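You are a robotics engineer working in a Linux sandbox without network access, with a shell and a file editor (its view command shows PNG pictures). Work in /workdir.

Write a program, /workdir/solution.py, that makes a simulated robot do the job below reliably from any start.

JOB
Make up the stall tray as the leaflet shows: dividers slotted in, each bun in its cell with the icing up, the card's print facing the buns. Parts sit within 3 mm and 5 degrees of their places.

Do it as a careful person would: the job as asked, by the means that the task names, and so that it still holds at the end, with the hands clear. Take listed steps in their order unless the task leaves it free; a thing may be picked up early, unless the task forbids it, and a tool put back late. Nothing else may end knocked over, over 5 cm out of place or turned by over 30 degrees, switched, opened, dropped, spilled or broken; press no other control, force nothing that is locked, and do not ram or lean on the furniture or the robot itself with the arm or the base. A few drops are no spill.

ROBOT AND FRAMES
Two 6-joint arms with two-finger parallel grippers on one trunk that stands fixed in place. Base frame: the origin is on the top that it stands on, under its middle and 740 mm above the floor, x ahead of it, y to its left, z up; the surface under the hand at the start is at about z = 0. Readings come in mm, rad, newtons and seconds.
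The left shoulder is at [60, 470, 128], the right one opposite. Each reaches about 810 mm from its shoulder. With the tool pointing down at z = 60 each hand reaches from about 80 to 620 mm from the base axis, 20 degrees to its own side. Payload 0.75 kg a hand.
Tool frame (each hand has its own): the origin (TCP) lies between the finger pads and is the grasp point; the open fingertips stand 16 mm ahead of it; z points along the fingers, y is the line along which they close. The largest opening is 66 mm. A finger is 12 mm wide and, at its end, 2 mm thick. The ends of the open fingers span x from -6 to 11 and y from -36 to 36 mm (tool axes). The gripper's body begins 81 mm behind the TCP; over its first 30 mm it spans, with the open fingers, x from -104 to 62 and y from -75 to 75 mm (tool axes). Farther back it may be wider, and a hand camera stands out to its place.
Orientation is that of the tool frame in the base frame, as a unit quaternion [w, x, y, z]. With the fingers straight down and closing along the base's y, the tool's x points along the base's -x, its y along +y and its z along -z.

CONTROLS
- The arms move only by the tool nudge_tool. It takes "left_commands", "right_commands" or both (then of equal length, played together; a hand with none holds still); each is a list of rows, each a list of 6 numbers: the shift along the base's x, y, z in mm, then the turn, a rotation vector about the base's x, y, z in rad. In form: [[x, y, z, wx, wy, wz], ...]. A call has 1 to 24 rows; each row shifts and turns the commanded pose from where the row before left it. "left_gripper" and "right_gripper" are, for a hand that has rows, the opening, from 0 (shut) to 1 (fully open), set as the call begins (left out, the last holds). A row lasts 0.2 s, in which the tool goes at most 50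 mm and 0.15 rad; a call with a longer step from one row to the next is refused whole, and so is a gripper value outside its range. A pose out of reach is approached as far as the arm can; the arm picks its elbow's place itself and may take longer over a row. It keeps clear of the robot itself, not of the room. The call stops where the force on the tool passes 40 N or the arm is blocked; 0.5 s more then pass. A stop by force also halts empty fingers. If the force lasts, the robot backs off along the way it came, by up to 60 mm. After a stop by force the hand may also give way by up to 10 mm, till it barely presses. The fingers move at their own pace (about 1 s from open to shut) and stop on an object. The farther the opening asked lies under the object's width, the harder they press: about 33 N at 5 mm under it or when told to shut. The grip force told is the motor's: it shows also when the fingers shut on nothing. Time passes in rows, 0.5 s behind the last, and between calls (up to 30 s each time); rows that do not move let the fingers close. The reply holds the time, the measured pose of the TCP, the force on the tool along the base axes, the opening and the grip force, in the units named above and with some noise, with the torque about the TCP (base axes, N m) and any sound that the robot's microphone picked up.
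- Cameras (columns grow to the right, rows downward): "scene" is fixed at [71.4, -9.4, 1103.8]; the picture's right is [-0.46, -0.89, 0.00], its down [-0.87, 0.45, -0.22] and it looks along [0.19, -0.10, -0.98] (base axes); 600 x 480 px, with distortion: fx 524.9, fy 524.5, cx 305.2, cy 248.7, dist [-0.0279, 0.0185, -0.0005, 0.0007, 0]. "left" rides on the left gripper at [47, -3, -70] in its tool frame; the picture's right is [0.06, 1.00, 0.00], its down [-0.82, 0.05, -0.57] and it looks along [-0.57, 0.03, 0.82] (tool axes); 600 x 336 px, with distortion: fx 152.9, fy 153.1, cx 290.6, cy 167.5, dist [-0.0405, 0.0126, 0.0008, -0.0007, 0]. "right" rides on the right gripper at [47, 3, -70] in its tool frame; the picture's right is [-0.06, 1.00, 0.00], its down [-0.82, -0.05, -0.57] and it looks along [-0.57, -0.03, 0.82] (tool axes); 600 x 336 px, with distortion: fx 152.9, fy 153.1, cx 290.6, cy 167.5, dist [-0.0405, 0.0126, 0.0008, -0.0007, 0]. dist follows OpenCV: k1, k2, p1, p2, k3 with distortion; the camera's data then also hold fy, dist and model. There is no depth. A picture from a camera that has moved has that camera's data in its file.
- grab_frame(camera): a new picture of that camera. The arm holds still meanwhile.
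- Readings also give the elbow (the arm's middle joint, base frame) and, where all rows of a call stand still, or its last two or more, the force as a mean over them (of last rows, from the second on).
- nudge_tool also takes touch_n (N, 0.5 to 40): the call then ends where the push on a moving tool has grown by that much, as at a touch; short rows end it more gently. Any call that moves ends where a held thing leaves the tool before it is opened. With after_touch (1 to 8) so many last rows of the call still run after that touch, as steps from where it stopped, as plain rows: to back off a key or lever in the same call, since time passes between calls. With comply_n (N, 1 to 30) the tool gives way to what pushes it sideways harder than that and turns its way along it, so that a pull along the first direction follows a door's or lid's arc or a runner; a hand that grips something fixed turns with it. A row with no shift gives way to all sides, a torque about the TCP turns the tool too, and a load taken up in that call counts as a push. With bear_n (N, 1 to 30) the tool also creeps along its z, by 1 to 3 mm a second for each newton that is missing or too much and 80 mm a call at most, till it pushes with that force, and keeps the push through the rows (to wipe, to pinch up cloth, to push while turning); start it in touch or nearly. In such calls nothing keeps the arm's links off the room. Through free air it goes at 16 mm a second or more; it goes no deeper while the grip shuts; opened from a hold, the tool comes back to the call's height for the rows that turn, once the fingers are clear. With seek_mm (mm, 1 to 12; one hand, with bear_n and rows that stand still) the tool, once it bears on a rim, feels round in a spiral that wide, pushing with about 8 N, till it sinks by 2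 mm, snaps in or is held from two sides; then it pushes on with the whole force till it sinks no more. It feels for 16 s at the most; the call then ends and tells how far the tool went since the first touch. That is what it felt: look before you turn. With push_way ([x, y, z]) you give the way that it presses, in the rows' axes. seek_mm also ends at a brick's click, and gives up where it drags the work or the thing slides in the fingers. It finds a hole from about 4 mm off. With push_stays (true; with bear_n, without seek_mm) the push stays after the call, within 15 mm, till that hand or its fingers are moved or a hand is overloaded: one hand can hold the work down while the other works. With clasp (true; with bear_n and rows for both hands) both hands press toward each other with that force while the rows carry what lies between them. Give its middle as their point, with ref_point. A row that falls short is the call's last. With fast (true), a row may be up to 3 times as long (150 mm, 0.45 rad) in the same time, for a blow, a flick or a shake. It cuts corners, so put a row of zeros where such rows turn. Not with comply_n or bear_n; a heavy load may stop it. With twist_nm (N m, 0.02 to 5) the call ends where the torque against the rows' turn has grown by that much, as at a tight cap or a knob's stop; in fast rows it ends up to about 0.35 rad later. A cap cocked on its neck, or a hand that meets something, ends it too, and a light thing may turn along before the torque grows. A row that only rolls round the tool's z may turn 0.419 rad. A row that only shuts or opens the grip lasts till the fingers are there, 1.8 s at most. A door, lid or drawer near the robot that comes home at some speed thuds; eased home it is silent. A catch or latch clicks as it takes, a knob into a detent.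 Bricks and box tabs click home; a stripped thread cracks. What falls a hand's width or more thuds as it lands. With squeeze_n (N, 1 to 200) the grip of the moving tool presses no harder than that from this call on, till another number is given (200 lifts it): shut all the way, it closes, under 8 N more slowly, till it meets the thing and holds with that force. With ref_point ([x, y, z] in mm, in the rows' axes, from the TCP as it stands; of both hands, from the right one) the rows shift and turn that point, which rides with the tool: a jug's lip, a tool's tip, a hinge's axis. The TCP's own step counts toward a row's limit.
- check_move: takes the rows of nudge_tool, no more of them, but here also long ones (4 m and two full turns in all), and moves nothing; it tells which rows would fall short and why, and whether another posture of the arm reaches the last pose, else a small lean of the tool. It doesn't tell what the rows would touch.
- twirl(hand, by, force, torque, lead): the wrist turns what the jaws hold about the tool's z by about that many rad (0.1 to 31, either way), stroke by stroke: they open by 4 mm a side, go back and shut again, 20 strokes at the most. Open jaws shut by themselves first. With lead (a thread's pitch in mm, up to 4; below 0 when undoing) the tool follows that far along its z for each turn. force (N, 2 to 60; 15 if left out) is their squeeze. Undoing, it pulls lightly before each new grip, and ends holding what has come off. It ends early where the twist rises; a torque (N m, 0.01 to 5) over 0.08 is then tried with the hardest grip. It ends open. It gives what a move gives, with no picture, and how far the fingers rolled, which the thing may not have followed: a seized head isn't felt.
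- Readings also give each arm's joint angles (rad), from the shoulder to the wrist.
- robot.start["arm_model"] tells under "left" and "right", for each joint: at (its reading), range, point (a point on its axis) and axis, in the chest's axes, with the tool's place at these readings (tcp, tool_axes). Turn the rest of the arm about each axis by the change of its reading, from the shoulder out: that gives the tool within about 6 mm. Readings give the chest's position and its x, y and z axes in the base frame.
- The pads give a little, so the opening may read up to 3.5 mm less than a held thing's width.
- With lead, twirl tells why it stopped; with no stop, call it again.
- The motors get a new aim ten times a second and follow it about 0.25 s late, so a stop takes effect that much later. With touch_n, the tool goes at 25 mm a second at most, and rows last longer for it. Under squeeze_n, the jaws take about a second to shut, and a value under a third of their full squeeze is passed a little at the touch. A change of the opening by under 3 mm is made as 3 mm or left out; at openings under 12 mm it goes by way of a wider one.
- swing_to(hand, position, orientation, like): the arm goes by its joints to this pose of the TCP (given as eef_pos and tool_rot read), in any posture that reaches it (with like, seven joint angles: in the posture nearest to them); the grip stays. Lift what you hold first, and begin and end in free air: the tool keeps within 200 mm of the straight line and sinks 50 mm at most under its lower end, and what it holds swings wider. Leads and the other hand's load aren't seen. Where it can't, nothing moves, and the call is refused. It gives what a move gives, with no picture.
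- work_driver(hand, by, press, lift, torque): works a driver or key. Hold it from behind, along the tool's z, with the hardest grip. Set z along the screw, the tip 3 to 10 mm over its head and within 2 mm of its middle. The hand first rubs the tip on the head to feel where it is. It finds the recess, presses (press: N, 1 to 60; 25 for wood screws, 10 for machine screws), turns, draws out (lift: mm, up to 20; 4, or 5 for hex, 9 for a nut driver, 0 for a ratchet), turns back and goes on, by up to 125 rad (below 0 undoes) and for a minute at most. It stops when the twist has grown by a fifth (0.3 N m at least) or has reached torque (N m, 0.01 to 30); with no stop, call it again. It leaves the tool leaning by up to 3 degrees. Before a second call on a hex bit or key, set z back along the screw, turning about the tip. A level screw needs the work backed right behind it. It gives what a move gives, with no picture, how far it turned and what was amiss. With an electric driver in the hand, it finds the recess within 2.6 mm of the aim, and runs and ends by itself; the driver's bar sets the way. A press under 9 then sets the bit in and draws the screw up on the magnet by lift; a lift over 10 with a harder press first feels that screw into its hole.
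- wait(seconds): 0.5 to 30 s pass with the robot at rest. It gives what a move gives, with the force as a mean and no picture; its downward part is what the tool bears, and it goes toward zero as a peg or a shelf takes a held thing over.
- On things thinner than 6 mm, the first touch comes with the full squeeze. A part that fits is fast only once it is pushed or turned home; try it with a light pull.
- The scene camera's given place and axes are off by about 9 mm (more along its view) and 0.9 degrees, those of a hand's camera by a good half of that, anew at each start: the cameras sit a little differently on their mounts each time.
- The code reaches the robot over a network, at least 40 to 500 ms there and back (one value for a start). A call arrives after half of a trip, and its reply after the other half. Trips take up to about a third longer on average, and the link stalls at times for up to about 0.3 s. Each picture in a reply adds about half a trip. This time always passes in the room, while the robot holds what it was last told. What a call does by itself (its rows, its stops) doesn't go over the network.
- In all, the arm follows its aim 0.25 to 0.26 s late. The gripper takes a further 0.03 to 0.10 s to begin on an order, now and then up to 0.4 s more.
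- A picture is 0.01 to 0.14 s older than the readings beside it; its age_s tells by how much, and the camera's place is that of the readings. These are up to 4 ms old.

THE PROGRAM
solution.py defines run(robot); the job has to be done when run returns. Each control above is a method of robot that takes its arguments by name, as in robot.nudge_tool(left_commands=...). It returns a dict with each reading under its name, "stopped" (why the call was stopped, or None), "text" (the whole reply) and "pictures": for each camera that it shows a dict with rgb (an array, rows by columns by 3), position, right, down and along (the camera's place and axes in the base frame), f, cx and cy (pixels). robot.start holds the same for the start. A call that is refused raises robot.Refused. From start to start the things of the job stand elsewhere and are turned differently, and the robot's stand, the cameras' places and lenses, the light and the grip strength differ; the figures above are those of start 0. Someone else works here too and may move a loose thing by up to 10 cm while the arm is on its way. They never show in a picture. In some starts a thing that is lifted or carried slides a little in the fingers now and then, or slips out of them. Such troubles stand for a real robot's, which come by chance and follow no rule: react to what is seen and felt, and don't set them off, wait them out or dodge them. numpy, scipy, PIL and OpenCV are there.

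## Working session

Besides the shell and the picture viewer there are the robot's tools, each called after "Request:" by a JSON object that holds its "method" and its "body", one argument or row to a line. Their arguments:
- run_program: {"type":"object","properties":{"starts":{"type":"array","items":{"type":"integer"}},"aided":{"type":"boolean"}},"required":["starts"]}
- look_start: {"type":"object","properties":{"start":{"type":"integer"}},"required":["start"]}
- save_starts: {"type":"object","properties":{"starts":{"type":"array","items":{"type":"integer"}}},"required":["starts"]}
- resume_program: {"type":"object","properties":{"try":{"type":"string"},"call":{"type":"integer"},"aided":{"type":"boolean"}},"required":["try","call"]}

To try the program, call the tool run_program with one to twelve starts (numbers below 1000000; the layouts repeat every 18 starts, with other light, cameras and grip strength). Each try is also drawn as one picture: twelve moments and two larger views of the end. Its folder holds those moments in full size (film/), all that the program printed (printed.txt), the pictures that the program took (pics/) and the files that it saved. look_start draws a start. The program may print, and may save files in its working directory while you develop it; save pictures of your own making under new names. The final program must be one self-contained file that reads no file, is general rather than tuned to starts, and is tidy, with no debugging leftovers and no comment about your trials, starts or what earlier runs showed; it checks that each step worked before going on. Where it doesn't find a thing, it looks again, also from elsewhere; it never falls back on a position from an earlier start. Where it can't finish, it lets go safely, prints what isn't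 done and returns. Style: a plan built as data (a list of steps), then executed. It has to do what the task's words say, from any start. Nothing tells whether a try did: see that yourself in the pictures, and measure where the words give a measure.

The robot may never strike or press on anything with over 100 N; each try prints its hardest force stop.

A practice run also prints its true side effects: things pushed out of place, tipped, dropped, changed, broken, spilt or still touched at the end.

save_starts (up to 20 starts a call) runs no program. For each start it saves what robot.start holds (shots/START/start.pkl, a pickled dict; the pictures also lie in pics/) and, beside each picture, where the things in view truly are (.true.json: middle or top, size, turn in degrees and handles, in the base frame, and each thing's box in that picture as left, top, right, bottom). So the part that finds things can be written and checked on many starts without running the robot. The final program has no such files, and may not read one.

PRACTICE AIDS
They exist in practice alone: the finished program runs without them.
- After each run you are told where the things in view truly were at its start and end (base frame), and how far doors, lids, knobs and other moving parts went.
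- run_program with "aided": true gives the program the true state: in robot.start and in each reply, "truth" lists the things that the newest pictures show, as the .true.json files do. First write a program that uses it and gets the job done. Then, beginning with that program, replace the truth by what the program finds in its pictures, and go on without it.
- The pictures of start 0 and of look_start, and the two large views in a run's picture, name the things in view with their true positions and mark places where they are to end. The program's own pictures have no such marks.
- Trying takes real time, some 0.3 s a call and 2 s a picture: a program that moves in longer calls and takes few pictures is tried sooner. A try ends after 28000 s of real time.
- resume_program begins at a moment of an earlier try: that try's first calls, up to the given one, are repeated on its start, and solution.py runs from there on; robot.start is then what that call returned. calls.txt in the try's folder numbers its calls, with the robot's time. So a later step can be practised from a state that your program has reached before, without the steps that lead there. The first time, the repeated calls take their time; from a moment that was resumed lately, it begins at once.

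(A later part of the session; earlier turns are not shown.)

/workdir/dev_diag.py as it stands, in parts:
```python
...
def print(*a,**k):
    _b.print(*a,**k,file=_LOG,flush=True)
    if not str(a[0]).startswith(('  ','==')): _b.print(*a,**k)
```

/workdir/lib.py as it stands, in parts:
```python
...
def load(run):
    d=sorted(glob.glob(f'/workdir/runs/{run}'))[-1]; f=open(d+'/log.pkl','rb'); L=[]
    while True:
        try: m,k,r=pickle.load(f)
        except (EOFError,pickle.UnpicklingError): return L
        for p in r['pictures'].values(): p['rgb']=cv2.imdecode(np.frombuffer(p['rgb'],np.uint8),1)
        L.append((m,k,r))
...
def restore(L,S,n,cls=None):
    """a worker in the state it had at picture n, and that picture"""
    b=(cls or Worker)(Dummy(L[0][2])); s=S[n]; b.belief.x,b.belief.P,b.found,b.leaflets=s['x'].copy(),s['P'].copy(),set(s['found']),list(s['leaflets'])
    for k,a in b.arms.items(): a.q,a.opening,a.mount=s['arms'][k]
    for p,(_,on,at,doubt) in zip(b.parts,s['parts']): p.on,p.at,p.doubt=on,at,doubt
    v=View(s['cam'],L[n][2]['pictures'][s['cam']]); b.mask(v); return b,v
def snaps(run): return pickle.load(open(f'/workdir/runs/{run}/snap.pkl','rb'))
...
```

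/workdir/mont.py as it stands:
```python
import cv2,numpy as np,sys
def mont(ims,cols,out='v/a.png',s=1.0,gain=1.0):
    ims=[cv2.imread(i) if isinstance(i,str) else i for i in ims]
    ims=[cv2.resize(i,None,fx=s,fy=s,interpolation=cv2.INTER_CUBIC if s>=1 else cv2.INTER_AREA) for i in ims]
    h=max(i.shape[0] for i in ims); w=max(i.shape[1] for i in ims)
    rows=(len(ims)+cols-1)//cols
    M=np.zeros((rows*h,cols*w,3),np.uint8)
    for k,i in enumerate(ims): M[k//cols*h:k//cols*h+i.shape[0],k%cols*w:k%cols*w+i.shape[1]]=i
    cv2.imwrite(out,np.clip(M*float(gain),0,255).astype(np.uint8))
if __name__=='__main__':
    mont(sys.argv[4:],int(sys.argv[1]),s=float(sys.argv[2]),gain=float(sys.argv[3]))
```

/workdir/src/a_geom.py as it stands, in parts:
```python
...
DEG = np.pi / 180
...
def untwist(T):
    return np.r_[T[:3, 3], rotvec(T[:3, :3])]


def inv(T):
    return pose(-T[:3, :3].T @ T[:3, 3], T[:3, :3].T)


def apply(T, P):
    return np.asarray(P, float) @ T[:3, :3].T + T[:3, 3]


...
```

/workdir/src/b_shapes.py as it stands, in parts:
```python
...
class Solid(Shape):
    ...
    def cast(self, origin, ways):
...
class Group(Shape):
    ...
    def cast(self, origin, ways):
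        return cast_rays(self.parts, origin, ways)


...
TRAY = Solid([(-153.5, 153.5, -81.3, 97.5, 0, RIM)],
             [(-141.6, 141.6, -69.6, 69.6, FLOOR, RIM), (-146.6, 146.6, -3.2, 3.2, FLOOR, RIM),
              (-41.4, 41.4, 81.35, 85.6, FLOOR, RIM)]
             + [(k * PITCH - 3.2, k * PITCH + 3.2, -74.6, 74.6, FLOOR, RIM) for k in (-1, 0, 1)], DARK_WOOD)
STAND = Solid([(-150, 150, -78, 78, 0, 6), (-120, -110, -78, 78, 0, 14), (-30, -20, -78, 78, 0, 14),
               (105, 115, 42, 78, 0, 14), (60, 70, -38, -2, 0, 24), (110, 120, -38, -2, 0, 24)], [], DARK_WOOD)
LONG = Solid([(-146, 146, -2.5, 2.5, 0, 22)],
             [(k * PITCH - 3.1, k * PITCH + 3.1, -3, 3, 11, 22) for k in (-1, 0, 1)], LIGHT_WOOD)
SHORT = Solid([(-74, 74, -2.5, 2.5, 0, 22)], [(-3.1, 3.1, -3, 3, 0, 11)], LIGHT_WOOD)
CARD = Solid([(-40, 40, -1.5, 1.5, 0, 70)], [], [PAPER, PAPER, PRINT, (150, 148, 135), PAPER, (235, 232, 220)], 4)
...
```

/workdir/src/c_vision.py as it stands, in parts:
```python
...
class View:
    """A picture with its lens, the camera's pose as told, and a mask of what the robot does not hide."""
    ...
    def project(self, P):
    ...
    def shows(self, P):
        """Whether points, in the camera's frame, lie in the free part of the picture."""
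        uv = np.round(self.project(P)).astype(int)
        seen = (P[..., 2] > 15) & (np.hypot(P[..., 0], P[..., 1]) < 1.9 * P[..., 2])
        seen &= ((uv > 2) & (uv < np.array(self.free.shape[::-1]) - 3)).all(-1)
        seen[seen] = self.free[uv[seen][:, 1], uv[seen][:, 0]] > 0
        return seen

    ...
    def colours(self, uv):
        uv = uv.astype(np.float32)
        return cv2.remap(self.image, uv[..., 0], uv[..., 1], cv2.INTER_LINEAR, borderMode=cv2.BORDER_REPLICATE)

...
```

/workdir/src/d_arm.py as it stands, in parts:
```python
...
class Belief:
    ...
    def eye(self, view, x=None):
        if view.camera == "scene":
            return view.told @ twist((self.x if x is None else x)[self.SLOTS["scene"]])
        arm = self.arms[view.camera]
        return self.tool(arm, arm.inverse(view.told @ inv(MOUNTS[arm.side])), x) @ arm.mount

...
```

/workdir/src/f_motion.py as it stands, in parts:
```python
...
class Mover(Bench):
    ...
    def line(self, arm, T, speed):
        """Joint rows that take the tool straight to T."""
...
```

```bash
cd /workdir && cat src/f_motion.py src/g_plates.py
```

```text
# ---------------------------------------------------------------- getting about

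BRISK, STEADY, GENTLE = 40.0, 14.0, 5.0
MARGIN = 20.0
# Spots that a hand looks at in search of things: x, and y toward the hand's own side.
LOOKOUTS = ((340, 170), (260, 0), (400, 330), (380, -50), (300, 560), (120, 240), (560, 330), (480, 600), (130, 680))


def within(q, spare=0.0):
    return bool(np.all((q > LOWEST + spare) & (q < HIGHEST - spare)))


class Mover(Bench):
    """Moves the hands about the bench, in true poses."""

    def other(self, arm):
        return next(other for other in self.arms.values() if other is not arm)

    def strain(self, arm, T, opening, but=(), above=45.0):
        """How awkward it is to bring the tool down to T: infinite where it is out of reach or there is no room."""
        postures = [self.belief.joints(arm, raised(T, height)) for height in (0, above)]
        if not all(within(q, 0.04) for q in postures):
            return np.inf
        room, q = self.room(arm, postures, opening, (), but).min(), postures[1]
        if room < 0:
            return np.inf
        return max(6 - room, 0) / 4 + 4 * max(0.9 - q[2], 0) + 4 * max(q[2] - 2.6, 0) + abs(q[3]) + 0.05 * abs(q[5])

    def route(self, arm, goal, opening):
        """The corners of a short way with room all along, out of a web of postures above and nearer the shoulder."""
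        start, load, other = arm.q, self.load(arm), self.other(arm)

        def room(postures):
            return np.minimum(self.room(arm, postures, opening, load, wary=True),
                              self.apart(arm, postures, opening, other, other.q, other.opening, load))

        def distance(a, b):
            return np.linalg.norm((a - b) * [400, 400, 400, 150, 200, 150], axis=-1)

        def clear(postures):
            need = np.min([slack + 0.2 * distance(postures, q) for q, slack in zip((start, goal), ends)], 0)
            return room(postures) > np.minimum(need, MARGIN) - 2

        def passable(a, b):
            return clear(np.linspace(a, b, int(distance(a, b) / 25) + 3)[1:-1]).all()

        ends, nodes = room([start, goal]), []
        if passable(start, goal):
            return np.array([start, goal])
        for swing, roll in np.ndindex(3, 3):
            T = arm.forward(start + (goal - start) * np.r_[[swing] * 5, roll] / 2)
            outward = unit((T[:3, 3] - arm.shoulder) * [1, 1, 0])
            nodes += [arm.inverse(moved(T, lift * EZ - pull * outward))
                      for lift in (0, 25, 55, 100, 180) for pull in (0, 70, 160)]
        nodes = np.array([q for q in nodes if within(q)] + [start])
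        nodes = np.vstack([start, goal, nodes[clear(nodes)]])
        cost, passed = distance(nodes[:, None], nodes[None]) + 30, set()
        cost[0, 1] = cost[1, 0] = 0
        for _ in range(250):
            before = csgraph.dijkstra(cost, indices=1, return_predecessors=True)[1]
            if before[0] < 0:
                break
            way = [0]
            while way[-1] != 1:
                way.append(before[way[-1]])
            for a, b in zip(way[:-1], way[1:]):
                if (a, b) not in passed and not passable(nodes[a], nodes[b]):
                    cost[a, b] = cost[b, a] = 0
                    break
                passed.add((a, b))
            else:
                return nodes[way]
        raise Trouble(f"the {arm.side} arm finds no free way")

    def travel(self, arm, T, opening=None):
        """Takes the tool to T round all that is known to stand about; an empty hand goes to the opening meanwhile."""
        goal = self.belief.joints(arm, T)
        if not within(goal):
            raise Trouble(f"the {arm.side} arm does not reach there")
        options = {} if opening is None else {arm.side + "_gripper": opening / FULL_OPENING}
        arm.reach(paced(arm, self.route(arm, goal, max(arm.opening, opening or 0)), BRISK), **options)

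    def line(self, arm, T, speed):
        """Joint rows that take the tool straight to T."""
        here = self.frame(arm.side)
        step = gap(T, here)
        shares = np.linspace(0, 1, int(np.linalg.norm(step[:3]) / 20) + 2)[1:]
        corners = np.array([arm.q, *(self.belief.joints(arm, moved(here, share * step)) for share in shares)])
        if not within(corners[-1], -0.06):
            raise Trouble(f"the {arm.side} arm does not reach there")
        return paced(arm, corners, speed)

    def glide(self, arm, T, speed=STEADY):
        arm.reach(self.line(arm, T, speed))

    def rise(self, arm, height, speed=STEADY):
        self.glide(arm, raised(self.frame(arm.side), height), speed)

    def aside(self, arm):
        """The pose in which an arm waits at its own side: folded and high, or level and low with a load."""
        spot, load = arm.shoulder * [1, 1, 0] + 190 * EX, self.load(arm)
        for height in range(90, 290, 20) if load else ():
            T = tool_pose(spot + (70, 0, height), 0)
            if self.room(arm, [self.belief.joints(arm, T)], arm.opening, load, wary=True)[0] > MARGIN:
                return T
        return tool_pose(spot + 290 * EZ, 0)

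    def park(self, arm):
        if np.linalg.norm(gap(self.frame(arm.side), self.aside(arm))[:3]) > 60:
            self.travel(arm, self.aside(arm))

    def withdraw(self):
        """From wherever the arms are: up, in toward the shoulders and round to the sides."""
        for arm in self.arms.values():
            arm.take_charge()
            here, parked = arm.forward(arm.q), arm.inverse(self.aside(arm))
            up = arm.inverse(raised(here, np.clip(290 - here[2, 3], 0, 70)))
            corners = [arm.q, up if within(up, -0.15) else arm.q, np.r_[arm.q[0], parked[1:5], arm.q[5]], parked]
            arm.reach(paced(arm, np.array(corners), BRISK))

    def overlook(self, arm, x, y, height=230.0):
        """A picture from an empty hand that stands high and back from a spot on the table and looks at it."""
        way = np.array([x, y, 0]) - arm.shoulder * [1, 1, 0]
        span = np.linalg.norm(way)
        for reach in np.arange(np.clip(span - 110, 190, 480), 180, -40):
            lean = np.clip(np.arctan2(span - reach + 50, height + 70) - 15 * DEG, -10 * DEG, 35 * DEG)
            T = tool_pose(arm.shoulder * [1, 1, 0] + reach * unit(way) + height * EZ, np.arctan2(way[1], way[0]), lean)
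            q = self.belief.joints(arm, T)
            if within(q) and self.room(arm, [q], FULL_OPENING)[0] > MARGIN:
                self.travel(arm, T, FULL_OPENING)
                break
        return self.look(arm.side)

    def find_fixtures(self, view):
        """Sights the tray and the stand, searching for each that is not at its place; gives those that were seen."""
        return {name for name in ("tray", "stand")
                if name in self.found and self.sight(view, name) is not None or self.search(view, name)}

    def get_bearings(self):
        """Finds the tray, the stand and the leaflets, and learns how cameras and arms are off."""
        self.withdraw()
        views = [self.look("scene")]
        self.find_fixtures(views[0])
        self.find_leaflets(views[0])
        for arm in self.arms.values():
            side, fingers_found = np.sign(arm.shoulder[1]), False
            for x, y in LOOKOUTS[:4]:
                view = self.overlook(arm, x, side * y)
                fingers_found = fingers_found or self.find_fingers(view)
                if fingers_found:
                    views.append(view)
                    if ("stand" if side > 0 else "tray") in self.find_fixtures(view):
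                        break
            if not fingers_found:
                raise Trouble(f"the {arm.side} camera does not show its fingers")
            self.park(arm)
        if len(self.found) < 2:
            raise Trouble("the tray or the stand was not found")
        self.find_leaflets(views[0])
        for view in views:
            self.find_print(view)
            self.find_buns(view)
            self.chart(view)


# ---------------------------------------------------------------- dividers and card

TIP = np.array([3.0, 0.0, 16.0])
PLATE_OPENING = 24.0
# How deep the fingertips go over the top edge; where along the plate they hold it to set it in, so that an end or a
# notch lies under the camera; and where else they may hold it to hand it over.
HOLDS = {LONG: (13, (-40, 40), (-95, 95)), SHORT: (13, (-30,), (-61, 30, 61)), CARD: (18, (-14,), (-29, 14, 29))}
GRIP_DOUBT = spread(1.5, 0.7, 1.5, 0.6 * DEG, 1.0 * DEG, 0.7 * DEG)
SLIDE_DOUBT = spread(1.0, 0.1, 0.5, 0.05 * DEG, 0.5 * DEG, 0.1 * DEG)
STAND_DOUBT = spread(1.5, 1, 0.3, 0.3 * DEG, 0.1 * DEG, 0.6 * DEG)
AIR_DOUBT = spread(3, 3, 2, 1 * DEG, 1 * DEG, 1.5 * DEG)
SEAT_DOUBT = spread(1.5, 1, 3, 1 * DEG, 2 * DEG, 0.5 * DEG)


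def holds(arm, part):
    """Whether the opening is that of fingers shut on the part."""
    width = np.ptp(part.shape.bounds[:, 1])
    return max(width - 8, 0.3 * width) < arm.opening < 1.1 * width + 2


def plate_grips(shape):
    """Poses of the tool in a plate's frame, each with its cost and whether it serves to set the plate in."""
    depth, setting, passing = HOLDS[shape]
    for offset in setting + passing:
        for way in (1, -1):
            for lean in np.array([0, 10, -10, 20, -20, 30, -30, 40]) * DEG:
                G = tool_pose((way * offset, 0, shape.bounds[1, 2] - depth), np.arccos(way), lean) @ pose(-TIP)
                yield 2 * abs(lean) + 0.4 * (offset in passing), G, offset in setting


class PlateHandler(Mover):
    """Takes dividers and the card from the stand and slots them into the tray."""

    def plan_plate(self, part, seats):
        """The hand and grip to take the plate, those to set it in, the seat, and where the hands meet if they must."""
        here, grips, takes, sets = self.where(part), list(plate_grips(part.shape)), [], []
        if part.on in self.arms:
            takes, grips = [(0.0, self.arms[part.on], len(grips))], grips + [(0.0, inv(part.at), True)]
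        for arm in self.arms.values():
            for i, (cost, G, setting) in enumerate(grips):
                if part.on not in self.arms:
                    takes.append((cost + self.strain(arm, here @ G, PLATE_OPENING, [part]), arm, i))
                for seat in seats if setting else ():
                    sets.append((cost + self.strain(arm, self.frame("tray") @ seat @ G, 14, [part]), arm, i, seat))
        takes, sets = ([option for option in options if option[0] < np.inf] for options in (takes, sets))
        pairs = [(take[0] + put[0] + (0 if take[1] is put[1] else 3), take, put) for take in takes for put in sets
                 if take[1] is not put[1] or take[2] == put[2]]
        tried = 0
        for _, (_, giver, i), (_, setter, j, seat) in sorted(pairs, key=lambda pair: pair[0]):
            first, second = grips[i][1], grips[j][1]
            if giver is setter:
                return giver, first, setter, second, seat, None
            if tried < 30 and self.hands_fit(first, second):
                tried, meeting = tried + 1, self.meeting(part, giver, first, setter, second)
                if meeting is not None:
                    return giver, first, setter, second, seat, meeting
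        raise Trouble(f"no grip takes the {part.name} to its place")

    @staticmethod
    def hands_fit(first, second):
        tips = [finger_points(opening) for opening in (0, PLATE_OPENING, 1.5 * PLATE_OPENING)]
        a, b = (apply(G, np.vstack([HOUSING, *tips])) for G in (first, second))
        return spatial.cKDTree(a).query(b, distance_upper_bound=24)[0].min() > 24

    def meeting(self, part, giver, first, taker, second):
        """A pose of the plate, low over the table, at which both hands reach their grips with ease."""
        options = []
        for x, y, z in itertools.product((180, 250, 320), (-70, 0, 70), (60, 110)):
            for yaw in np.arange(0, 360, 30) * DEG:
                T = flat(x, y, z, yaw)
                a, b = self.belief.joints(giver, T @ first), self.belief.joints(taker, T @ second)
                if within(a, 0.15) and within(b, 0.15):
                    options.append((abs(a[3]) + abs(b[3]) - min(a[2], b[2], 1.2) + z / 100, T, a, b))
        for _, T, a, b in sorted(options, key=lambda option: option[0])[:25]:
            if (self.room(giver, [a], PLATE_OPENING, [apply(inv(first), part.hull)], [part])[0] > MARGIN
                    and self.room(taker, [b], PLATE_OPENING, (), [part])[0] > MARGIN
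                    and self.apart(giver, [a], 5, taker, b, PLATE_OPENING)[0] > 8):
                return T
        return None

    def spot_plate(self, view, part, near, doubt):
        """The pose of a plate that is close to the pose near, or None where the picture does not show it there."""
        eye = self.belief.eye(view)
        fit = Fit(view, part.shape, inv(eye) @ near, doubt, self.others(view, [part]), NEAR)
        if fit.score < 0.45:
            fit = best_fit(view, part.shape, inv(eye) @ near, doubt, self.others(view, [part]))
        return eye @ fit.T if fit.score > 0.45 and fit.count > 25 else None

    def track(self, view, part):
        """Brings the pose of a plate in the fingers up to date."""
        arm = self.arms[part.on]
        guess, doubt = inv(arm.mount) @ part.at, part.doubt + SLIDE_DOUBT
        fit = Fit(view, part.shape, guess, doubt, self.others(view, [part]), NEAR)
        if fit.score < 0.4:
            raise Trouble(f"the {part.name} is not seen in the fingers")
        part.at, part.doubt = arm.mount @ fit.T, np.linalg.inv(np.linalg.inv(doubt) + fit.info)

    def pinch(self, arm, part, T):
        """Shuts the fingers on the plate, which is at T."""
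        arm.set_opening(0, squeeze_n=200)
        if not holds(arm, part):
            arm.set_opening(PLATE_OPENING)
            raise Trouble(f"the fingers did not shut on the {part.name}")
        at = inv(self.frame(arm.side)) @ T
        square = rot(np.cross(at[:3, 1], EY * np.sign(at[1, 1])))
        at = pose(TIP, square) @ pose(-TIP) @ at
        part.on, part.at, part.doubt = arm.side, moved(at, -EY * at[1, 3]), GRIP_DOUBT

    def grasp_plate(self, arm, part, G):
        """Brings the open fingers down over the plate by sight and shuts them."""
        depth, fixed = HOLDS[part.shape][0], part.on in self.found
        self.travel(arm, raised(self.where(part) @ G, depth + 45), PLATE_OPENING)
        for height in (depth + 10, 0):
            view = self.look(arm.side)
            carrier = self.sight(view, part.on) if fixed else self.frame(part.on)
            T = None if carrier is None else self.spot_plate(view, part, carrier @ part.at, STAND_DOUBT if fixed else AIR_DOUBT)
            if T is None:
                raise Trouble(f"the {part.name} is not where it was")
            self.glide(arm, raised(T @ G, height), STEADY if height else GENTLE)
        self.pinch(arm, part, T)

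    def take_plate(self, arm, part, G):
        self.park(self.other(arm))
        self.grasp_plate(arm, part, G)
        self.rise(arm, 42, GENTLE)
        self.track(self.look(arm.side), part)

    def hand_over(self, part, taker, G, meeting):
        giver = self.arms[part.on]
        self.park(taker)
        self.travel(giver, meeting @ inv(part.at))
        self.track(self.look(giver.side), part)
        self.grasp_plate(taker, part, G)
        giver.set_opening(PLATE_OPENING)
        self.glide(giver, self.frame(giver.side) @ pose(-40 * EZ))
        self.park(giver)
        self.track(self.look(taker.side), part)

    def misfit(self, part, goal):
        """Where the ends of the plate's lower edge are against those of its goal, in the goal's axes."""
        ends = np.outer(part.shape.bounds[:, 0], EX)
        return apply(inv(goal) @ self.where(part), ends) - ends

    def see_tray(self, view):
        tray = self.sight(view, "tray")
        if tray is None:
            raise Trouble("the tray is not where it was")
        return tray

    def line_up(self, arm, part, seat):
        """Brings the plate just over its slots by sight; gives the seat's pose as last seen."""
        for turn in range(5):
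            view = self.look(arm.side)
            self.track(view, part)
            goal = self.see_tray(view) @ seat
            off = np.abs(self.misfit(part, raised(goal, RIM - FLOOR + 7))).max(0)
            if turn == 4 or np.all(off < (1.2, 0.9, 5)):
                return goal
            self.glide(arm, raised(goal, RIM - FLOOR + 7) @ inv(part.at), GENTLE)

    def sink(self, arm, part, goal):
        """Lowers the plate into its slots, wiggling it more and more where it rests; tells whether it got home."""
        arm.follow(self.line(arm, raised(goal, -4) @ inv(part.at), 2.5))
        for sway in (0.9, 1.5, 2.1):
            height = self.misfit(part, goal)[:, 2].mean()
            if height < 4:
                break
            t, half = np.arange(20), part.shape.bounds[1, 0]
            size = sway * np.minimum(np.minimum(t + 1, 19 - t) / 3, 1)
            wiggle = np.c_[size * np.sin(0.9 * t), size * np.sin(1.4 * t), np.maximum(height - 7 - t, -7),
                           size * np.sin(0.55 * t) / half]
            arm.follow(np.array([self.belief.joints(arm, goal @ flat(*row) @ inv(part.at)) for row in wiggle]))
        self.belief.loosen("tray", 3, 0.7 * DEG)
        return self.misfit(part, goal)[:, 2].mean() < 7

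    def check_plate(self, arm, part, seat):
        """Looks from beside the plate whether it sits in its seat."""
        here, across = self.frame(arm.side), (self.frame("tray") @ seat)[:3, 1]
        sides = [moved(here, way * 45 * across + 25 * EZ) for way in (1, -1)]
        self.travel(arm, min([*sides, raised(here, 25)], key=lambda T: min(self.strain(arm, T, arm.opening, above=0), 9)
                             + 4 * (T[0, 3] == here[0, 3])))
        view, part.on = self.look(arm.side), "lost"
        tray = self.see_tray(view)
        T = self.spot_plate(view, part, tray @ seat, SEAT_DOUBT)
        if T is None:
            raise Trouble(f"the {part.name} is not seen in the tray")
        part.on, part.at = "tray", inv(tray) @ T
        if np.abs(self.misfit(part, self.frame("tray") @ seat)).max() > 2.5:
            raise Trouble(f"the {part.name} does not sit in its slots")
        part.at = seat

    def slot_in(self, part, place):
        """The whole step for a divider or the card."""
        seats = [place] if part.shape is CARD else [place, place @ flat(0, 0, 0, np.pi)]
        giver, first, arm, second, seat, meeting = self.plan_plate(part, seats)
        if part.on not in self.arms:
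            self.take_plate(giver, part, first)
        if meeting is not None:
            self.hand_over(part, arm, second, meeting)
        self.travel(arm, raised(self.frame("tray") @ seat, RIM - FLOOR + 25) @ inv(part.at))
        for _ in range(3):
            goal = self.line_up(arm, part, seat)
            if self.sink(arm, part, goal):
                break
            self.glide(arm, raised(goal, RIM - FLOOR + 20) @ inv(part.at), GENTLE)
        else:
            raise Trouble(f"the {part.name} does not go into its slots")
        arm.set_opening(14)
        part.on, part.at = "tray", seat
        self.rise(arm, HOLDS[part.shape][0] + 22)
        self.check_plate(arm, part, seat)
```

```bash
cd /workdir && cat src/h_buns.py src/i_job.py; cat t22.py t23.py
```

```text
# ---------------------------------------------------------------- buns

BUN_SQUEEZE, BUN_OPENING = 4.0, 64.0
BUN_HOLD = np.array([3.0, 0.0, 7.0])
BUN_GRIPS = [(2 * abs(lean), tool_pose((0, 0, 0), 0, lean) @ pose(-BUN_HOLD))
             for lean in np.array([0, 10, 20, 30, 40, -10, -20]) * DEG]
HOVER = 58.0


class BunHandler(PlateHandler):
    """Takes the buns from the table to their cells."""

    def best_turn(self, arm, G, spot, part):
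        """The least strain of a grip on a bun whose middle is at the spot, and the bun's turn that goes with it."""
        turns = [flat(*spot, yaw_of(self.frame("tray")) + turn) for turn in np.arange(0, 360, 15) * DEG]
        return min(((self.strain(arm, T @ G, BUN_OPENING - 2, [part], HOVER), T) for T in turns),
                   key=lambda option: option[0])

    def best_carry(self, arm, part, start, goal):
        """The cost, the hand, the grip and the bun's poses at both ends, to carry it between two spots."""
        best = (np.inf, arm, None, None, None)
        for cost, G in BUN_GRIPS if start is not None else [(0, inv(part.at))]:
            if cost + 1 < best[0]:
                setting, there = self.best_turn(arm, G, goal, part)
                taking, here = self.best_turn(arm, G, start, part) if start is not None and setting < np.inf else (0, None)
                best = min(best, (cost + taking + setting, arm, G, here, there), key=lambda option: option[0])
        return best

    def free_spots(self, but):
        """Spots on the bare table with room round them, those first that both arms reach best."""
        spots = np.array(list(itertools.product(range(110, 480, 15), range(-400, 401, 15), [Dome.HALF_HEIGHT])))
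        room = np.minimum(self.clearance(spots, [*but, *self.arms], floor=False), self.leeway(spots))
        far = np.max([np.linalg.norm(spots - arm.shoulder, axis=1) for arm in self.arms.values()], axis=0)
        order, chosen = np.argsort(far - 3 * np.minimum(room, 70)), []
        for spot in spots[order[room[order] > 42]]:
            if all(np.linalg.norm(spot - other) > 50 for other in chosen):
                chosen.append(spot)
        return chosen[:8]

    def plan_bun(self, part, cell):
        """The next carry: to the cell, or else to a spot from which the other hand gets it there. Tells which."""
        start = None if part.on in self.arms else self.where(part)[:3, 3]
        arms = [self.arms[part.on]] if part.on in self.arms else self.arms.values()
        options = [(*self.best_carry(arm, part, start, cell), True) for arm in arms]
        for spot in self.free_spots([part]):
            if min(option[0] for option in options) < 7:
                break
            for arm in arms:
                cost, *carry = self.best_carry(arm, part, start, spot)
                if cost < np.inf:
                    options.append((cost + 2 + self.best_carry(self.other(arm), part, spot, cell)[0], *carry, False))
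        cost, *plan = min(options, key=lambda option: option[0])
        if cost == np.inf:
            raise Trouble(f"no grip takes the {part.name} to its cell")
        return plan

    def spot_bun(self, view, part, near, doubt):
        """The pose of a bun that is close to the pose near, or None where the picture does not show it there."""
        eye, doubt = self.belief.eye(view), spread(*doubt, 0.001, 0.001, 0.001)
        fit = best_fit(view, part.shape, inv(eye) @ near, doubt, self.others(view, [part]), good=0.55)
        return eye @ fit.T if fit.score > 0.4 and fit.count > 25 else None

    def track_bun(self, view, part):
        T = self.spot_bun(view, part, self.where(part), (1.5, 0.3, 1))
        if T is None:
            raise Trouble(f"the {part.name} is not seen in the fingers")
        part.at = inv(self.frame(part.on)) @ T

    def take_bun(self, arm, part, G, T):
        self.park(self.other(arm))
        self.travel(arm, raised(T @ G, HOVER), FULL_OPENING)
        for height in (32, 0):
            view, before = self.look(arm.side), T
            if height:
                self.find_buns(view)
            T = self.spot_bun(view, part, pose(self.where(part)[:3, 3], T[:3, :3]), (3, 3, 2))
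            if T is None:
                part.on = "lost"
                raise Trouble(f"the {part.name} is not where it was")
            part.on, part.at = "table", T
            if np.linalg.norm(gap(T, before)[:2]) > 25 or self.room(arm, [self.belief.joints(arm, T @ G)], BUN_OPENING - 4, (), [part])[0] < -3:
                raise Trouble(f"the {part.name} or its neighbour has been moved")
            self.glide(arm, raised(T @ G, height), STEADY if height else GENTLE)
        arm.set_opening(0, squeeze_n=BUN_SQUEEZE)
        if not holds(arm, part):
            arm.set_opening(FULL_OPENING)
            raise Trouble(f"the fingers did not shut on the {part.name}")
        at = inv(self.frame(arm.side)) @ T
        part.on, part.at = arm.side, moved(at, -EY * at[1, 3])
        self.rise(arm, 45)
        self.track_bun(self.look(arm.side), part)

    def release_bun(self, arm, part, carrier, at):
        arm.set_opening(BUN_OPENING)
        part.on, part.at = carrier, at
        self.rise(arm, 38, GENTLE)

    def set_down(self, arm, part, T):
        self.travel(arm, raised(T, 45) @ inv(part.at))
        self.track_bun(self.look(arm.side), part)
        self.glide(arm, raised(T, -1.5) @ inv(part.at), GENTLE)
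        self.release_bun(arm, part, "table", T)

    def set_in_cell(self, arm, part, place):
        """Lowers the bun into its cell by sight, lifts and lands it again till it is in the middle, and lets go."""
        def seen_off():
            view = self.look(arm.side)
            self.track_bun(view, part)
            goal = self.see_tray(view) @ place
            return goal, gap(self.where(part), goal)[:3] * [1, 1, 0]

        self.travel(arm, raised(self.frame("tray") @ place, HOVER) @ inv(part.at))
        (goal, off), drift = seen_off(), np.zeros(3)
        for height in (28, 7, 7, 7):
            self.glide(arm, raised(goal, height) @ inv(part.at), GENTLE)
            goal, off = seen_off()
            self.glide(arm, moved(goal, -drift - 1.5 * EZ) @ inv(part.at), GENTLE)
            goal, off = seen_off()
            drift = np.clip(drift + 0.5 * off, -2, 2)
            if np.linalg.norm(off) < 1.4:
                break
        self.release_bun(arm, part, "tray", place)
        self.check_bun(self.look(arm.side), part, place, 2.3)

    def check_bun(self, view, part, place, slack):
        tray = self.see_tray(view)
        T = self.spot_bun(view, part, tray @ place, (2, 2, 0.3))
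        if T is None:
            part.on = "lost"
            raise Trouble(f"the {part.name} is not seen in its cell")
        part.at = inv(tray) @ T
        if np.linalg.norm(gap(part.at, place)[:2]) > slack:
            raise Trouble(f"the {part.name} is not in the middle of its cell")

    def fill(self, part, place):
        """The whole step for a bun."""
        for _ in range(3):
            arm, G, here, there, direct = self.plan_bun(part, (self.frame("tray") @ place)[:3, 3])
            turn = rot(EZ * (yaw_of(there) - yaw_of(self.frame("tray"))))
            if here is not None:
                self.take_bun(arm, part, G, here)
            if direct:
                return self.set_in_cell(arm, part, pose(place[:3, 3], turn))
            self.set_down(arm, part, there)
        raise Trouble(f"the {part.name} does not get to its cell")


# ---------------------------------------------------------------- the job

def cell(column, row):
    return flat((column - 1.5) * PITCH, row * PITCH / 2, FLOOR + Dome.HALF_HEIGHT)


BACK, FRONT = 1, -1
# The leaflet's steps in their order: what to do, with which part, and that part's place in the tray's frame.
PLAN = [
    ("slot_in", "long divider", flat(0, 0, FLOOR)),
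    ("slot_in", "short divider", flat(-PITCH, 0, FLOOR, np.pi / 2)),
    ("slot_in", "short divider", flat(0, 0, FLOOR, np.pi / 2)),
    ("slot_in", "short divider", flat(PITCH, 0, FLOOR, np.pi / 2)),
    ("slot_in", "card", flat(0, 83.5, FLOOR)),
    ("fill", "strawberry bun", cell(0, BACK)),
    ("fill", "vanilla bun", cell(1, BACK)),
    ("fill", "pandan bun", cell(2, BACK)),
    ("fill", "chocolate bun", cell(3, BACK)),
    ("fill", "pandan bun", cell(0, FRONT)),
    ("fill", "chocolate bun", cell(1, FRONT)),
    ("fill", "strawberry bun", cell(2, FRONT)),
    ("fill", "vanilla bun", cell(3, FRONT)),
]
ATTEMPTS = 6


class Worker(BunHandler):
    """Works through the plan, and takes stock and tries again where a step did not work."""

    def __init__(self, robot):
        super().__init__(robot)
        self.chosen, self.done = {}, set()

    def choose(self, number):
        """The part for a step: the one it has begun with, else the nearest of its kind that is not spoken for."""
        _, name, place = PLAN[number]
        if number not in self.chosen or self.chosen[number].on in ("table", "lost"):
            taken = [part for other, part in self.chosen.items() if other != number]
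            goal = self.frame("tray") @ place
            self.chosen[number] = min((part for part in self.parts if part.name == name and part not in taken),
                                      key=lambda part: np.inf if part.on == "lost" else np.linalg.norm(gap(self.where(part), goal)[:2]))
        if self.chosen[number].on == "lost":
            raise Trouble(f"the {name} is not found")
        return self.chosen[number]

    def get_clear(self):
        """Raises the hands out of the work, and notes what they no longer hold."""
        for arm in self.arms.values():
            for part in self.on(arm.side):
                if not holds(arm, part):
                    part.on = "lost"
            lowest = self.flesh(arm, arm.q, arm.opening, self.load(arm))[0][:, 2].min()
            if lowest < 50:
                self.rise(arm, 58 - lowest, GENTLE)

    def take_stock(self, wanted):
        """Looks the table over, from more and more places till the tray and a wanted part are seen."""
        def note(view):
            seen.update(self.find_fixtures(view))
            self.find_buns(view)
            self.chart(view)
            return "tray" in seen and any(part.name == wanted and part.on not in ("lost", "tray") for part in self.parts)

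        seen = set()
        self.get_clear()
        for arm in self.arms.values():
            self.park(arm)
        if note(self.look("scene")):
            return
        for arm in (arm for arm in list(self.arms.values())[::-1] if not self.on(arm.side)):
            for x, y in LOOKOUTS:
                if note(self.overlook(arm, x, np.sign(arm.shoulder[1]) * y)):
                    return
            self.park(arm)

    def carry_out(self, number):
        action, name, place = PLAN[number]
        for attempt in range(ATTEMPTS):
            try:
                if attempt:
                    self.take_stock(name)
                getattr(self, action)(self.choose(number), place)
                return self.done.add(number)
            except (Trouble, self.robot.Refused) as trouble:
                print(f"step {number + 1}: {trouble}")
        raise Trouble(f"step {number + 1} did not work")

    def finish(self):
        self.get_clear()
        for arm in self.arms.values():
            self.park(arm)


def run(robot):
    worker = Worker(robot)
    try:
        worker.get_bearings()
        for number in range(len(PLAN)):
            worker.carry_out(number)
    except (Trouble, robot.Refused) as trouble:
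        print("stopped:", trouble)
    worker.finish()
    left = [f"{name} (step {number + 1})" for number, (_, name, _) in enumerate(PLAN) if number not in worker.done]
    print("not done: " + ", ".join(left) if left else "the tray is made up")
from lib import *
ims=[]
for a in sys.argv[1:]:
    run,ns=a.split(':'); L=load(run); S=snaps(run)
    for n in map(int,ns.split(',')):
        b,v=restore(L,S,n); arm=b.arms[v.camera]; part=b.on(v.camera)[0]
        f=Fit(v,part.shape,inv(arm.mount)@part.at,part.doubt+SLIDE_DOUBT,b.others(v,[part]),NEAR)
        print(run,n,f.score,f.count); im=draw(v,[f],4,1.6); ims.append(im[:,4*250:4*330])
mont(ims,6)
"""in-hand cases with truth: cached"""
from lib import *
C=[]
for run in sys.argv[1:]:
    L=load(run); S=snaps(run); seq=None
    for n in sorted(S):
        s=S[n]; held=[k for k,p in enumerate(s['parts']) if p[1]==s['cam'] and 'bun' not in p[0]]
        if not held: seq=None if s['caller']=='grasp_plate' else seq; continue
        b,v=restore(L,S,n); part=b.parts[held[0]]; arm=b.arms[v.camera]; true=None
        if seq is None: seq=dict(run=run,k=held[0],at0=part.at.copy(),pics=[]); C.append(seq)
        tr=[t for t in s['truth'] if 'tray' in t['name']]
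        if s['caller']=='line_up' and tr:
            f=Fit(v,b.fixture('tray'),*b.belief.expect(v,'tray'),b.others(v,['tray']),WIDE); Tt=flat(*tr[0]['centre'][:2],0,tr[0]['yaw']*DEG)@flat(0,-8.1)
            c=[t for t in s['truth'] if part.name in t['name'] and t['centre'][2]>36 and np.linalg.norm(np.subtract(t['centre'],tr[0]['centre']))<130]
            if c: true=(apply(arm.mount@f.T@inv(Tt),c[0]['centre']),c[0]['tilt'],(arm.mount@f.T)[:3,2])
        seq['pics'].append((n,true))
pickle.dump(C,open('inhand.pkl','wb'))
for q in C:
    sh=Worker(Dummy(start(0))).parts[q['k']].shape; t=[(n,t) for n,t in q['pics'] if t]
    print(q['run'],q['k'],[n for n,_ in q['pics']],*[(apply(inv(q['at0']),x[0])-sh.bounds.mean(0))[[0,2]].round(1) for n,x in t[:3]])
```

```bash
cd /workdir && ls runs | tail -8 && python3 - <<'E'
from lib import *
C=pickle.load(open('inhand.pkl','rb'))
for q in C:
    print(q['run'],q['k'],[n for n,_ in q['pics']], untwist(q['at0'])[:3])
ims=[]
for i in (0,1,4,5,6,10):
    q=C[i]; L=load(q['run']); n=q['pics'][1][0] if len(q['pics'])>1 else q['pics'][0][0]
    p=list(L[n][2]['pictures'].values())[0]['rgb'][...,::-1]
    ims.append(cv2.resize(np.clip(p[:,250:330]*1.5,0,255).astype(np.uint8),None,fx=4,fy=4,interpolation=cv2.INTER_CUBIC))
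mont(ims,6)
E
```

```text
008_start8
008_start9
009_start0
009_start4
010_start0
010_start10
010_start4
010_start6
010_start0 0 [19, 22, 24, 26, 28] [43.92  0.   25.35]
010_start0 0 [82, 84, 86, 88, 90, 92] [-37.79   0.    23.45]
010_start0 4 [107, 109, 111] [-27.52   0.    25.43]
010_start0 3 [124, 126, 128] [-27.22   0.    24.61]
010_start0 2 [141, 143, 145] [-27.81   0.    24.81]
010_start0 1 [159, 161, 163, 165, 167] [-11.96   0.    67.87]
010_start4 0 [19, 21, 23, 25] [43.58  0.   25.14]
010_start4 4 [38, 40, 42] [-26.01   0.    25.54]
010_start4 3 [55, 57, 59, 61, 63, 65, 71, 73, 75, 77, 83, 85, 87, 89, 91] [-28.34   0.    25.33]
010_start4 3 [109, 111, 113] [-27.22   0.    26.35]
010_start4 2 [127, 133, 135, 137, 139, 141, 147, 149, 155, 157] [-25.81   0.    29.78]
010_start6 0 [20, 23] [96.84  0.   25.01]
010_start6 0 [33, 35, 37, 39, 41] [40.66  0.   31.78]
010_start6 0 [95, 97, 99] [42.87  0.   24.03]
010_start6 4 [113, 115, 117, 123, 125, 127, 129, 131, 137, 139, 141, 143, 153, 155, 157, 163] [-21.02   0.    35.53]
010_start10 0 [19, 21, 23, 25] [-26.8    0.    43.67]
010_start10 4 [40, 43] [56.44  0.   45.13]
010_start10 4 [53, 55, 59, 63, 67, 71, 75] [-18.14   0.    40.13]
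```

View /workdir/v/a.png

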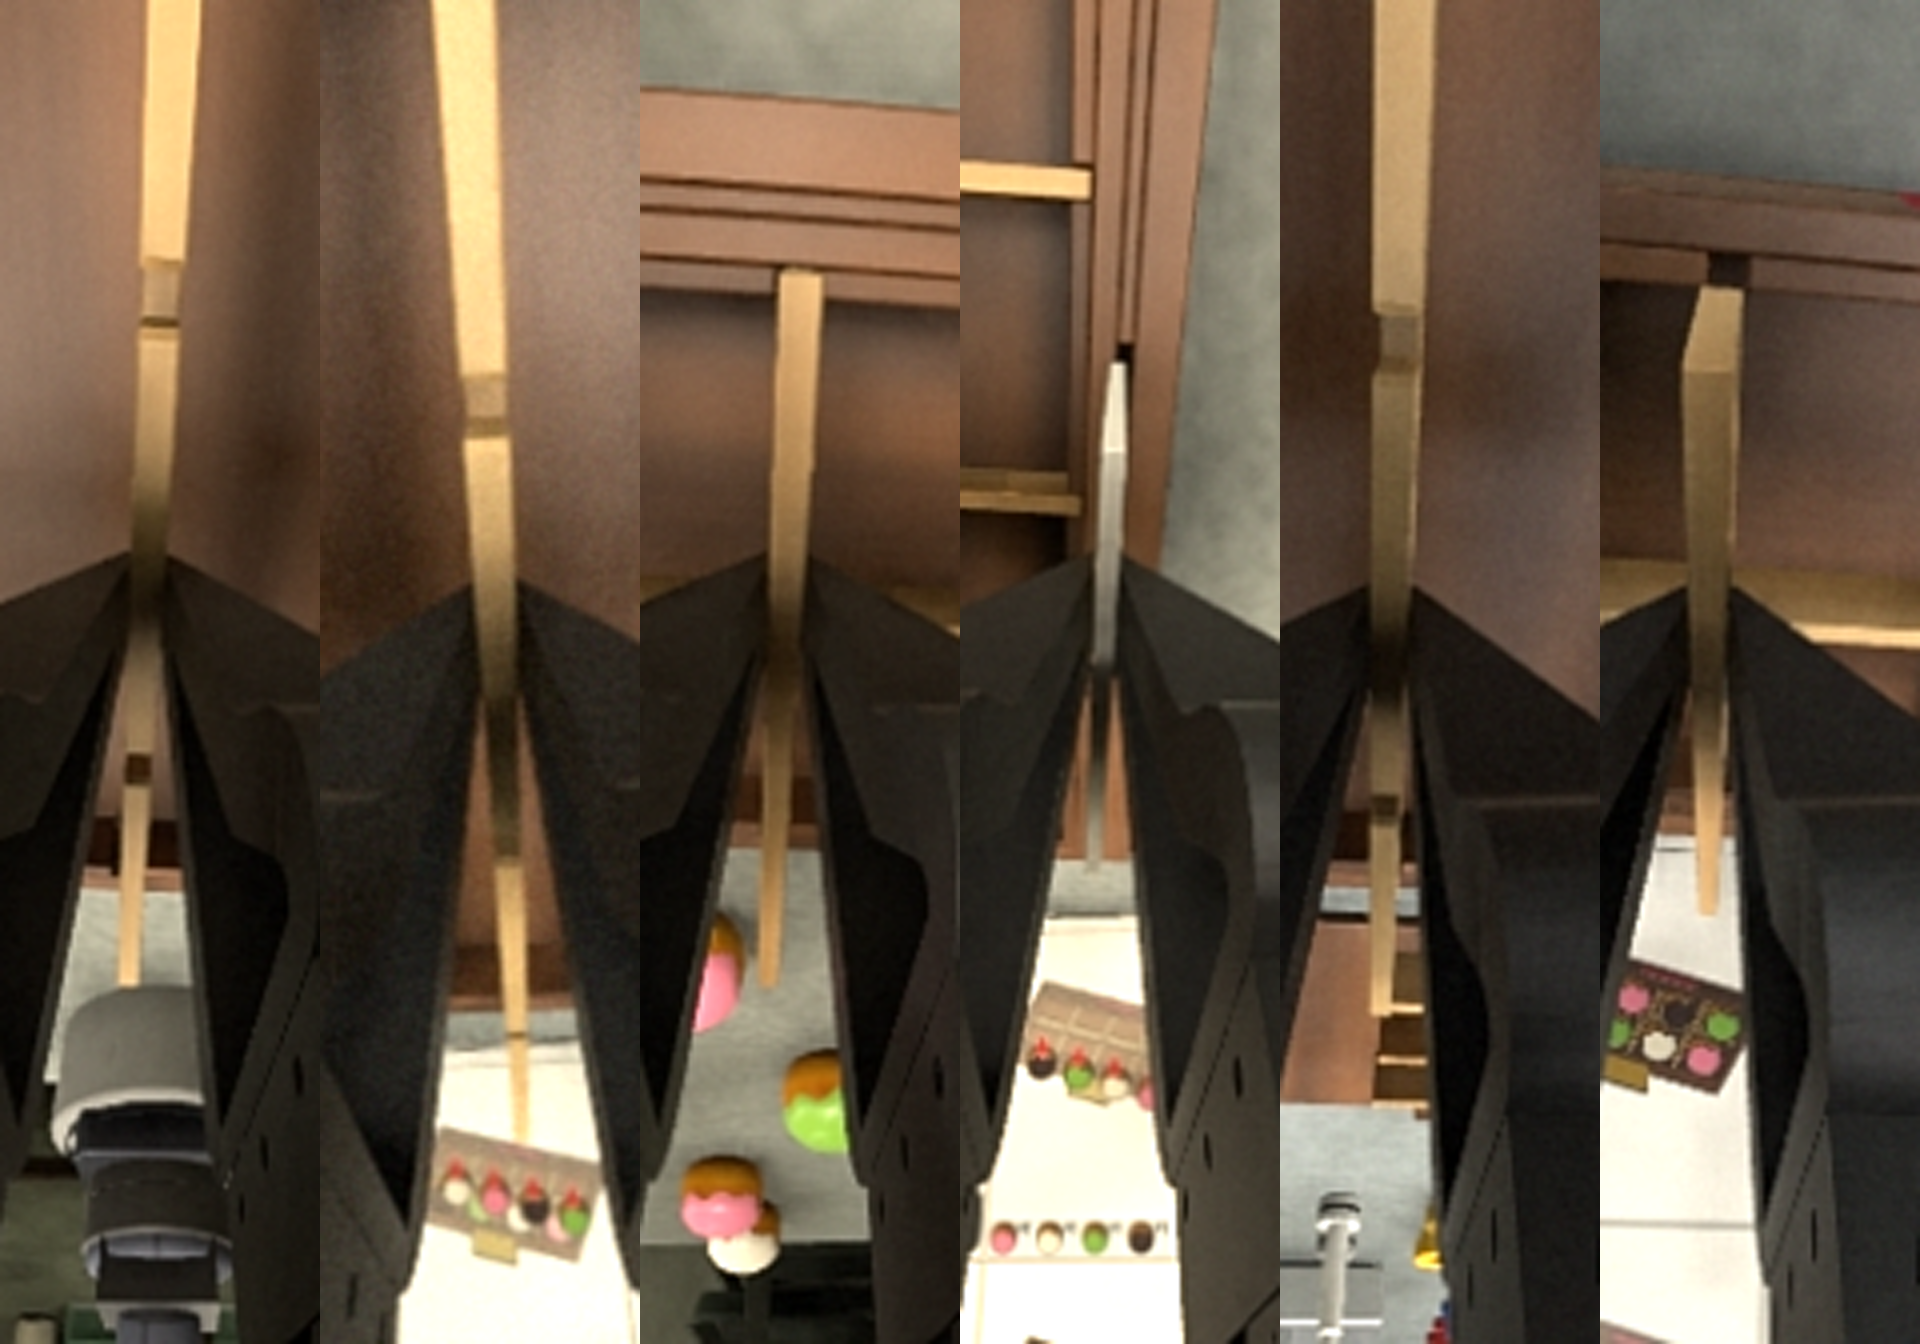

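```bash
cd /workdir && cat > t24.py <<'E'
from lib import *
import matplotlib; matplotlib.use('Agg')
E
python3 t24.py 2>&1 | tail -1
cat > t24.py <<'E'
from lib import *
C=pickle.load(open('inhand.pkl','rb'))
# cache small cases: view, mount, shape name, prior
out=[]; cache={}
for i,q in enumerate(C):
    if q['run'] not in cache: cache={q['run']:(load(q['run']),snaps(q['run']))}
    L,S=cache[q['run']]; pics=[]
    for n,true in q['pics']:
        b,v=restore(L,S,n); arm=b.arms[v.camera]; part=b.parts[q['k']]
        pics.append(dict(n=n,true=true,pic=L[n][2]['pictures'][v.camera],cam=v.camera,free=v.free.copy(),at=part.at.copy(),caller=S[n]['caller'],
            others=[({TRAY:'TRAY',STAND:'STAND',LONG:'LONG',SHORT:'SHORT',CARD:'CARD'}.get(s),T) for s,T in b.others(v,[part]) if isinstance(s,Solid)]+[('LEAFLET',inv(b.belief.eye(v))@T) for T in b.leaflets]))
    out.append(dict(run=q['run'],k=q['k'],at0=q['at0'],mount=arm.mount,pics=pics))
pickle.dump(out,open('inhand2.pkl','wb'))
E
python3 t24.py; ls -la inhand2.pkl
cat > t25.py <<'E'
from lib import *
C=pickle.load(open('inhand2.pkl','rb'))
SH=[LONG,CARD,SHORT,SHORT,SHORT]
ims=[]
for a in sys.argv[1:]:
    i,j=map(int,a.split(',')); q=C[i]; p=q['pics'][j]; sh=SH[q['k']]
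    v=View(p['cam'],p['pic']); v.free=p['free']; T=inv(q['mount'])@p['at']; eye=inv(T)[:3,3]*[1,0,1]
    th=np.arange(-85,85,0.1)*DEG; ways=np.c_[np.sin(th),0*th,-np.cos(th)]
    t=sh.cast(eye,ways)[0]; hit=np.isfinite(t); t=np.interp(th,th[hit],t[hit]); P=apply(T,eye+ways*t[:,None])
    c=np.log(v.colours(v.project(P)[None])[0]+4); s=v.shows(P)
    im=np.full((210,1700,3),255,np.uint8); im[:14]=np.clip(np.exp(c[:,::-1])*1.3,0,255); im[14:20,~s]=0; im[200:,hit]=(0,150,255)
    for y,col in (((c.mean(1)-3)*60,(0,0,0)),((2*c[:,1]-c[:,0]-c[:,2])*150+60,(0,160,0)),((c[:,0]-c[:,1])*150+60,(0,0,255))):
        cv2.polylines(im,[np.c_[np.arange(len(th)),200-y].astype(np.int32)],False,col)
    cv2.line(im,(0,140),(1700,140),(200,200,200))
    for e in sh.edges:
        if abs(e[0,1]-e[1,1])>1: x=int((np.arctan2(e[0,0]-eye[0],eye[2]-e[0,2])/DEG+85)*10); cv2.line(im,(x,185),(x,210),(255,0,0))
    cv2.putText(im,a,(5,40),0,.7,(0,0,0)); 
    if inv(T)[0,2]<0: im=im[:,::-1]
    ims.append(im[:,600:])
cv2.imwrite('v/a.png',np.vstack(ims))
E
python3 t25.py 0,1 1,2 2,1 5,1 8,1 10,2 14,2
```

```text
ModuleNotFoundError: No module named 'matplotlib'
-rw-r--r-- 1 agent agent 80038800 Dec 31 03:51 inhand2.pkl
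```

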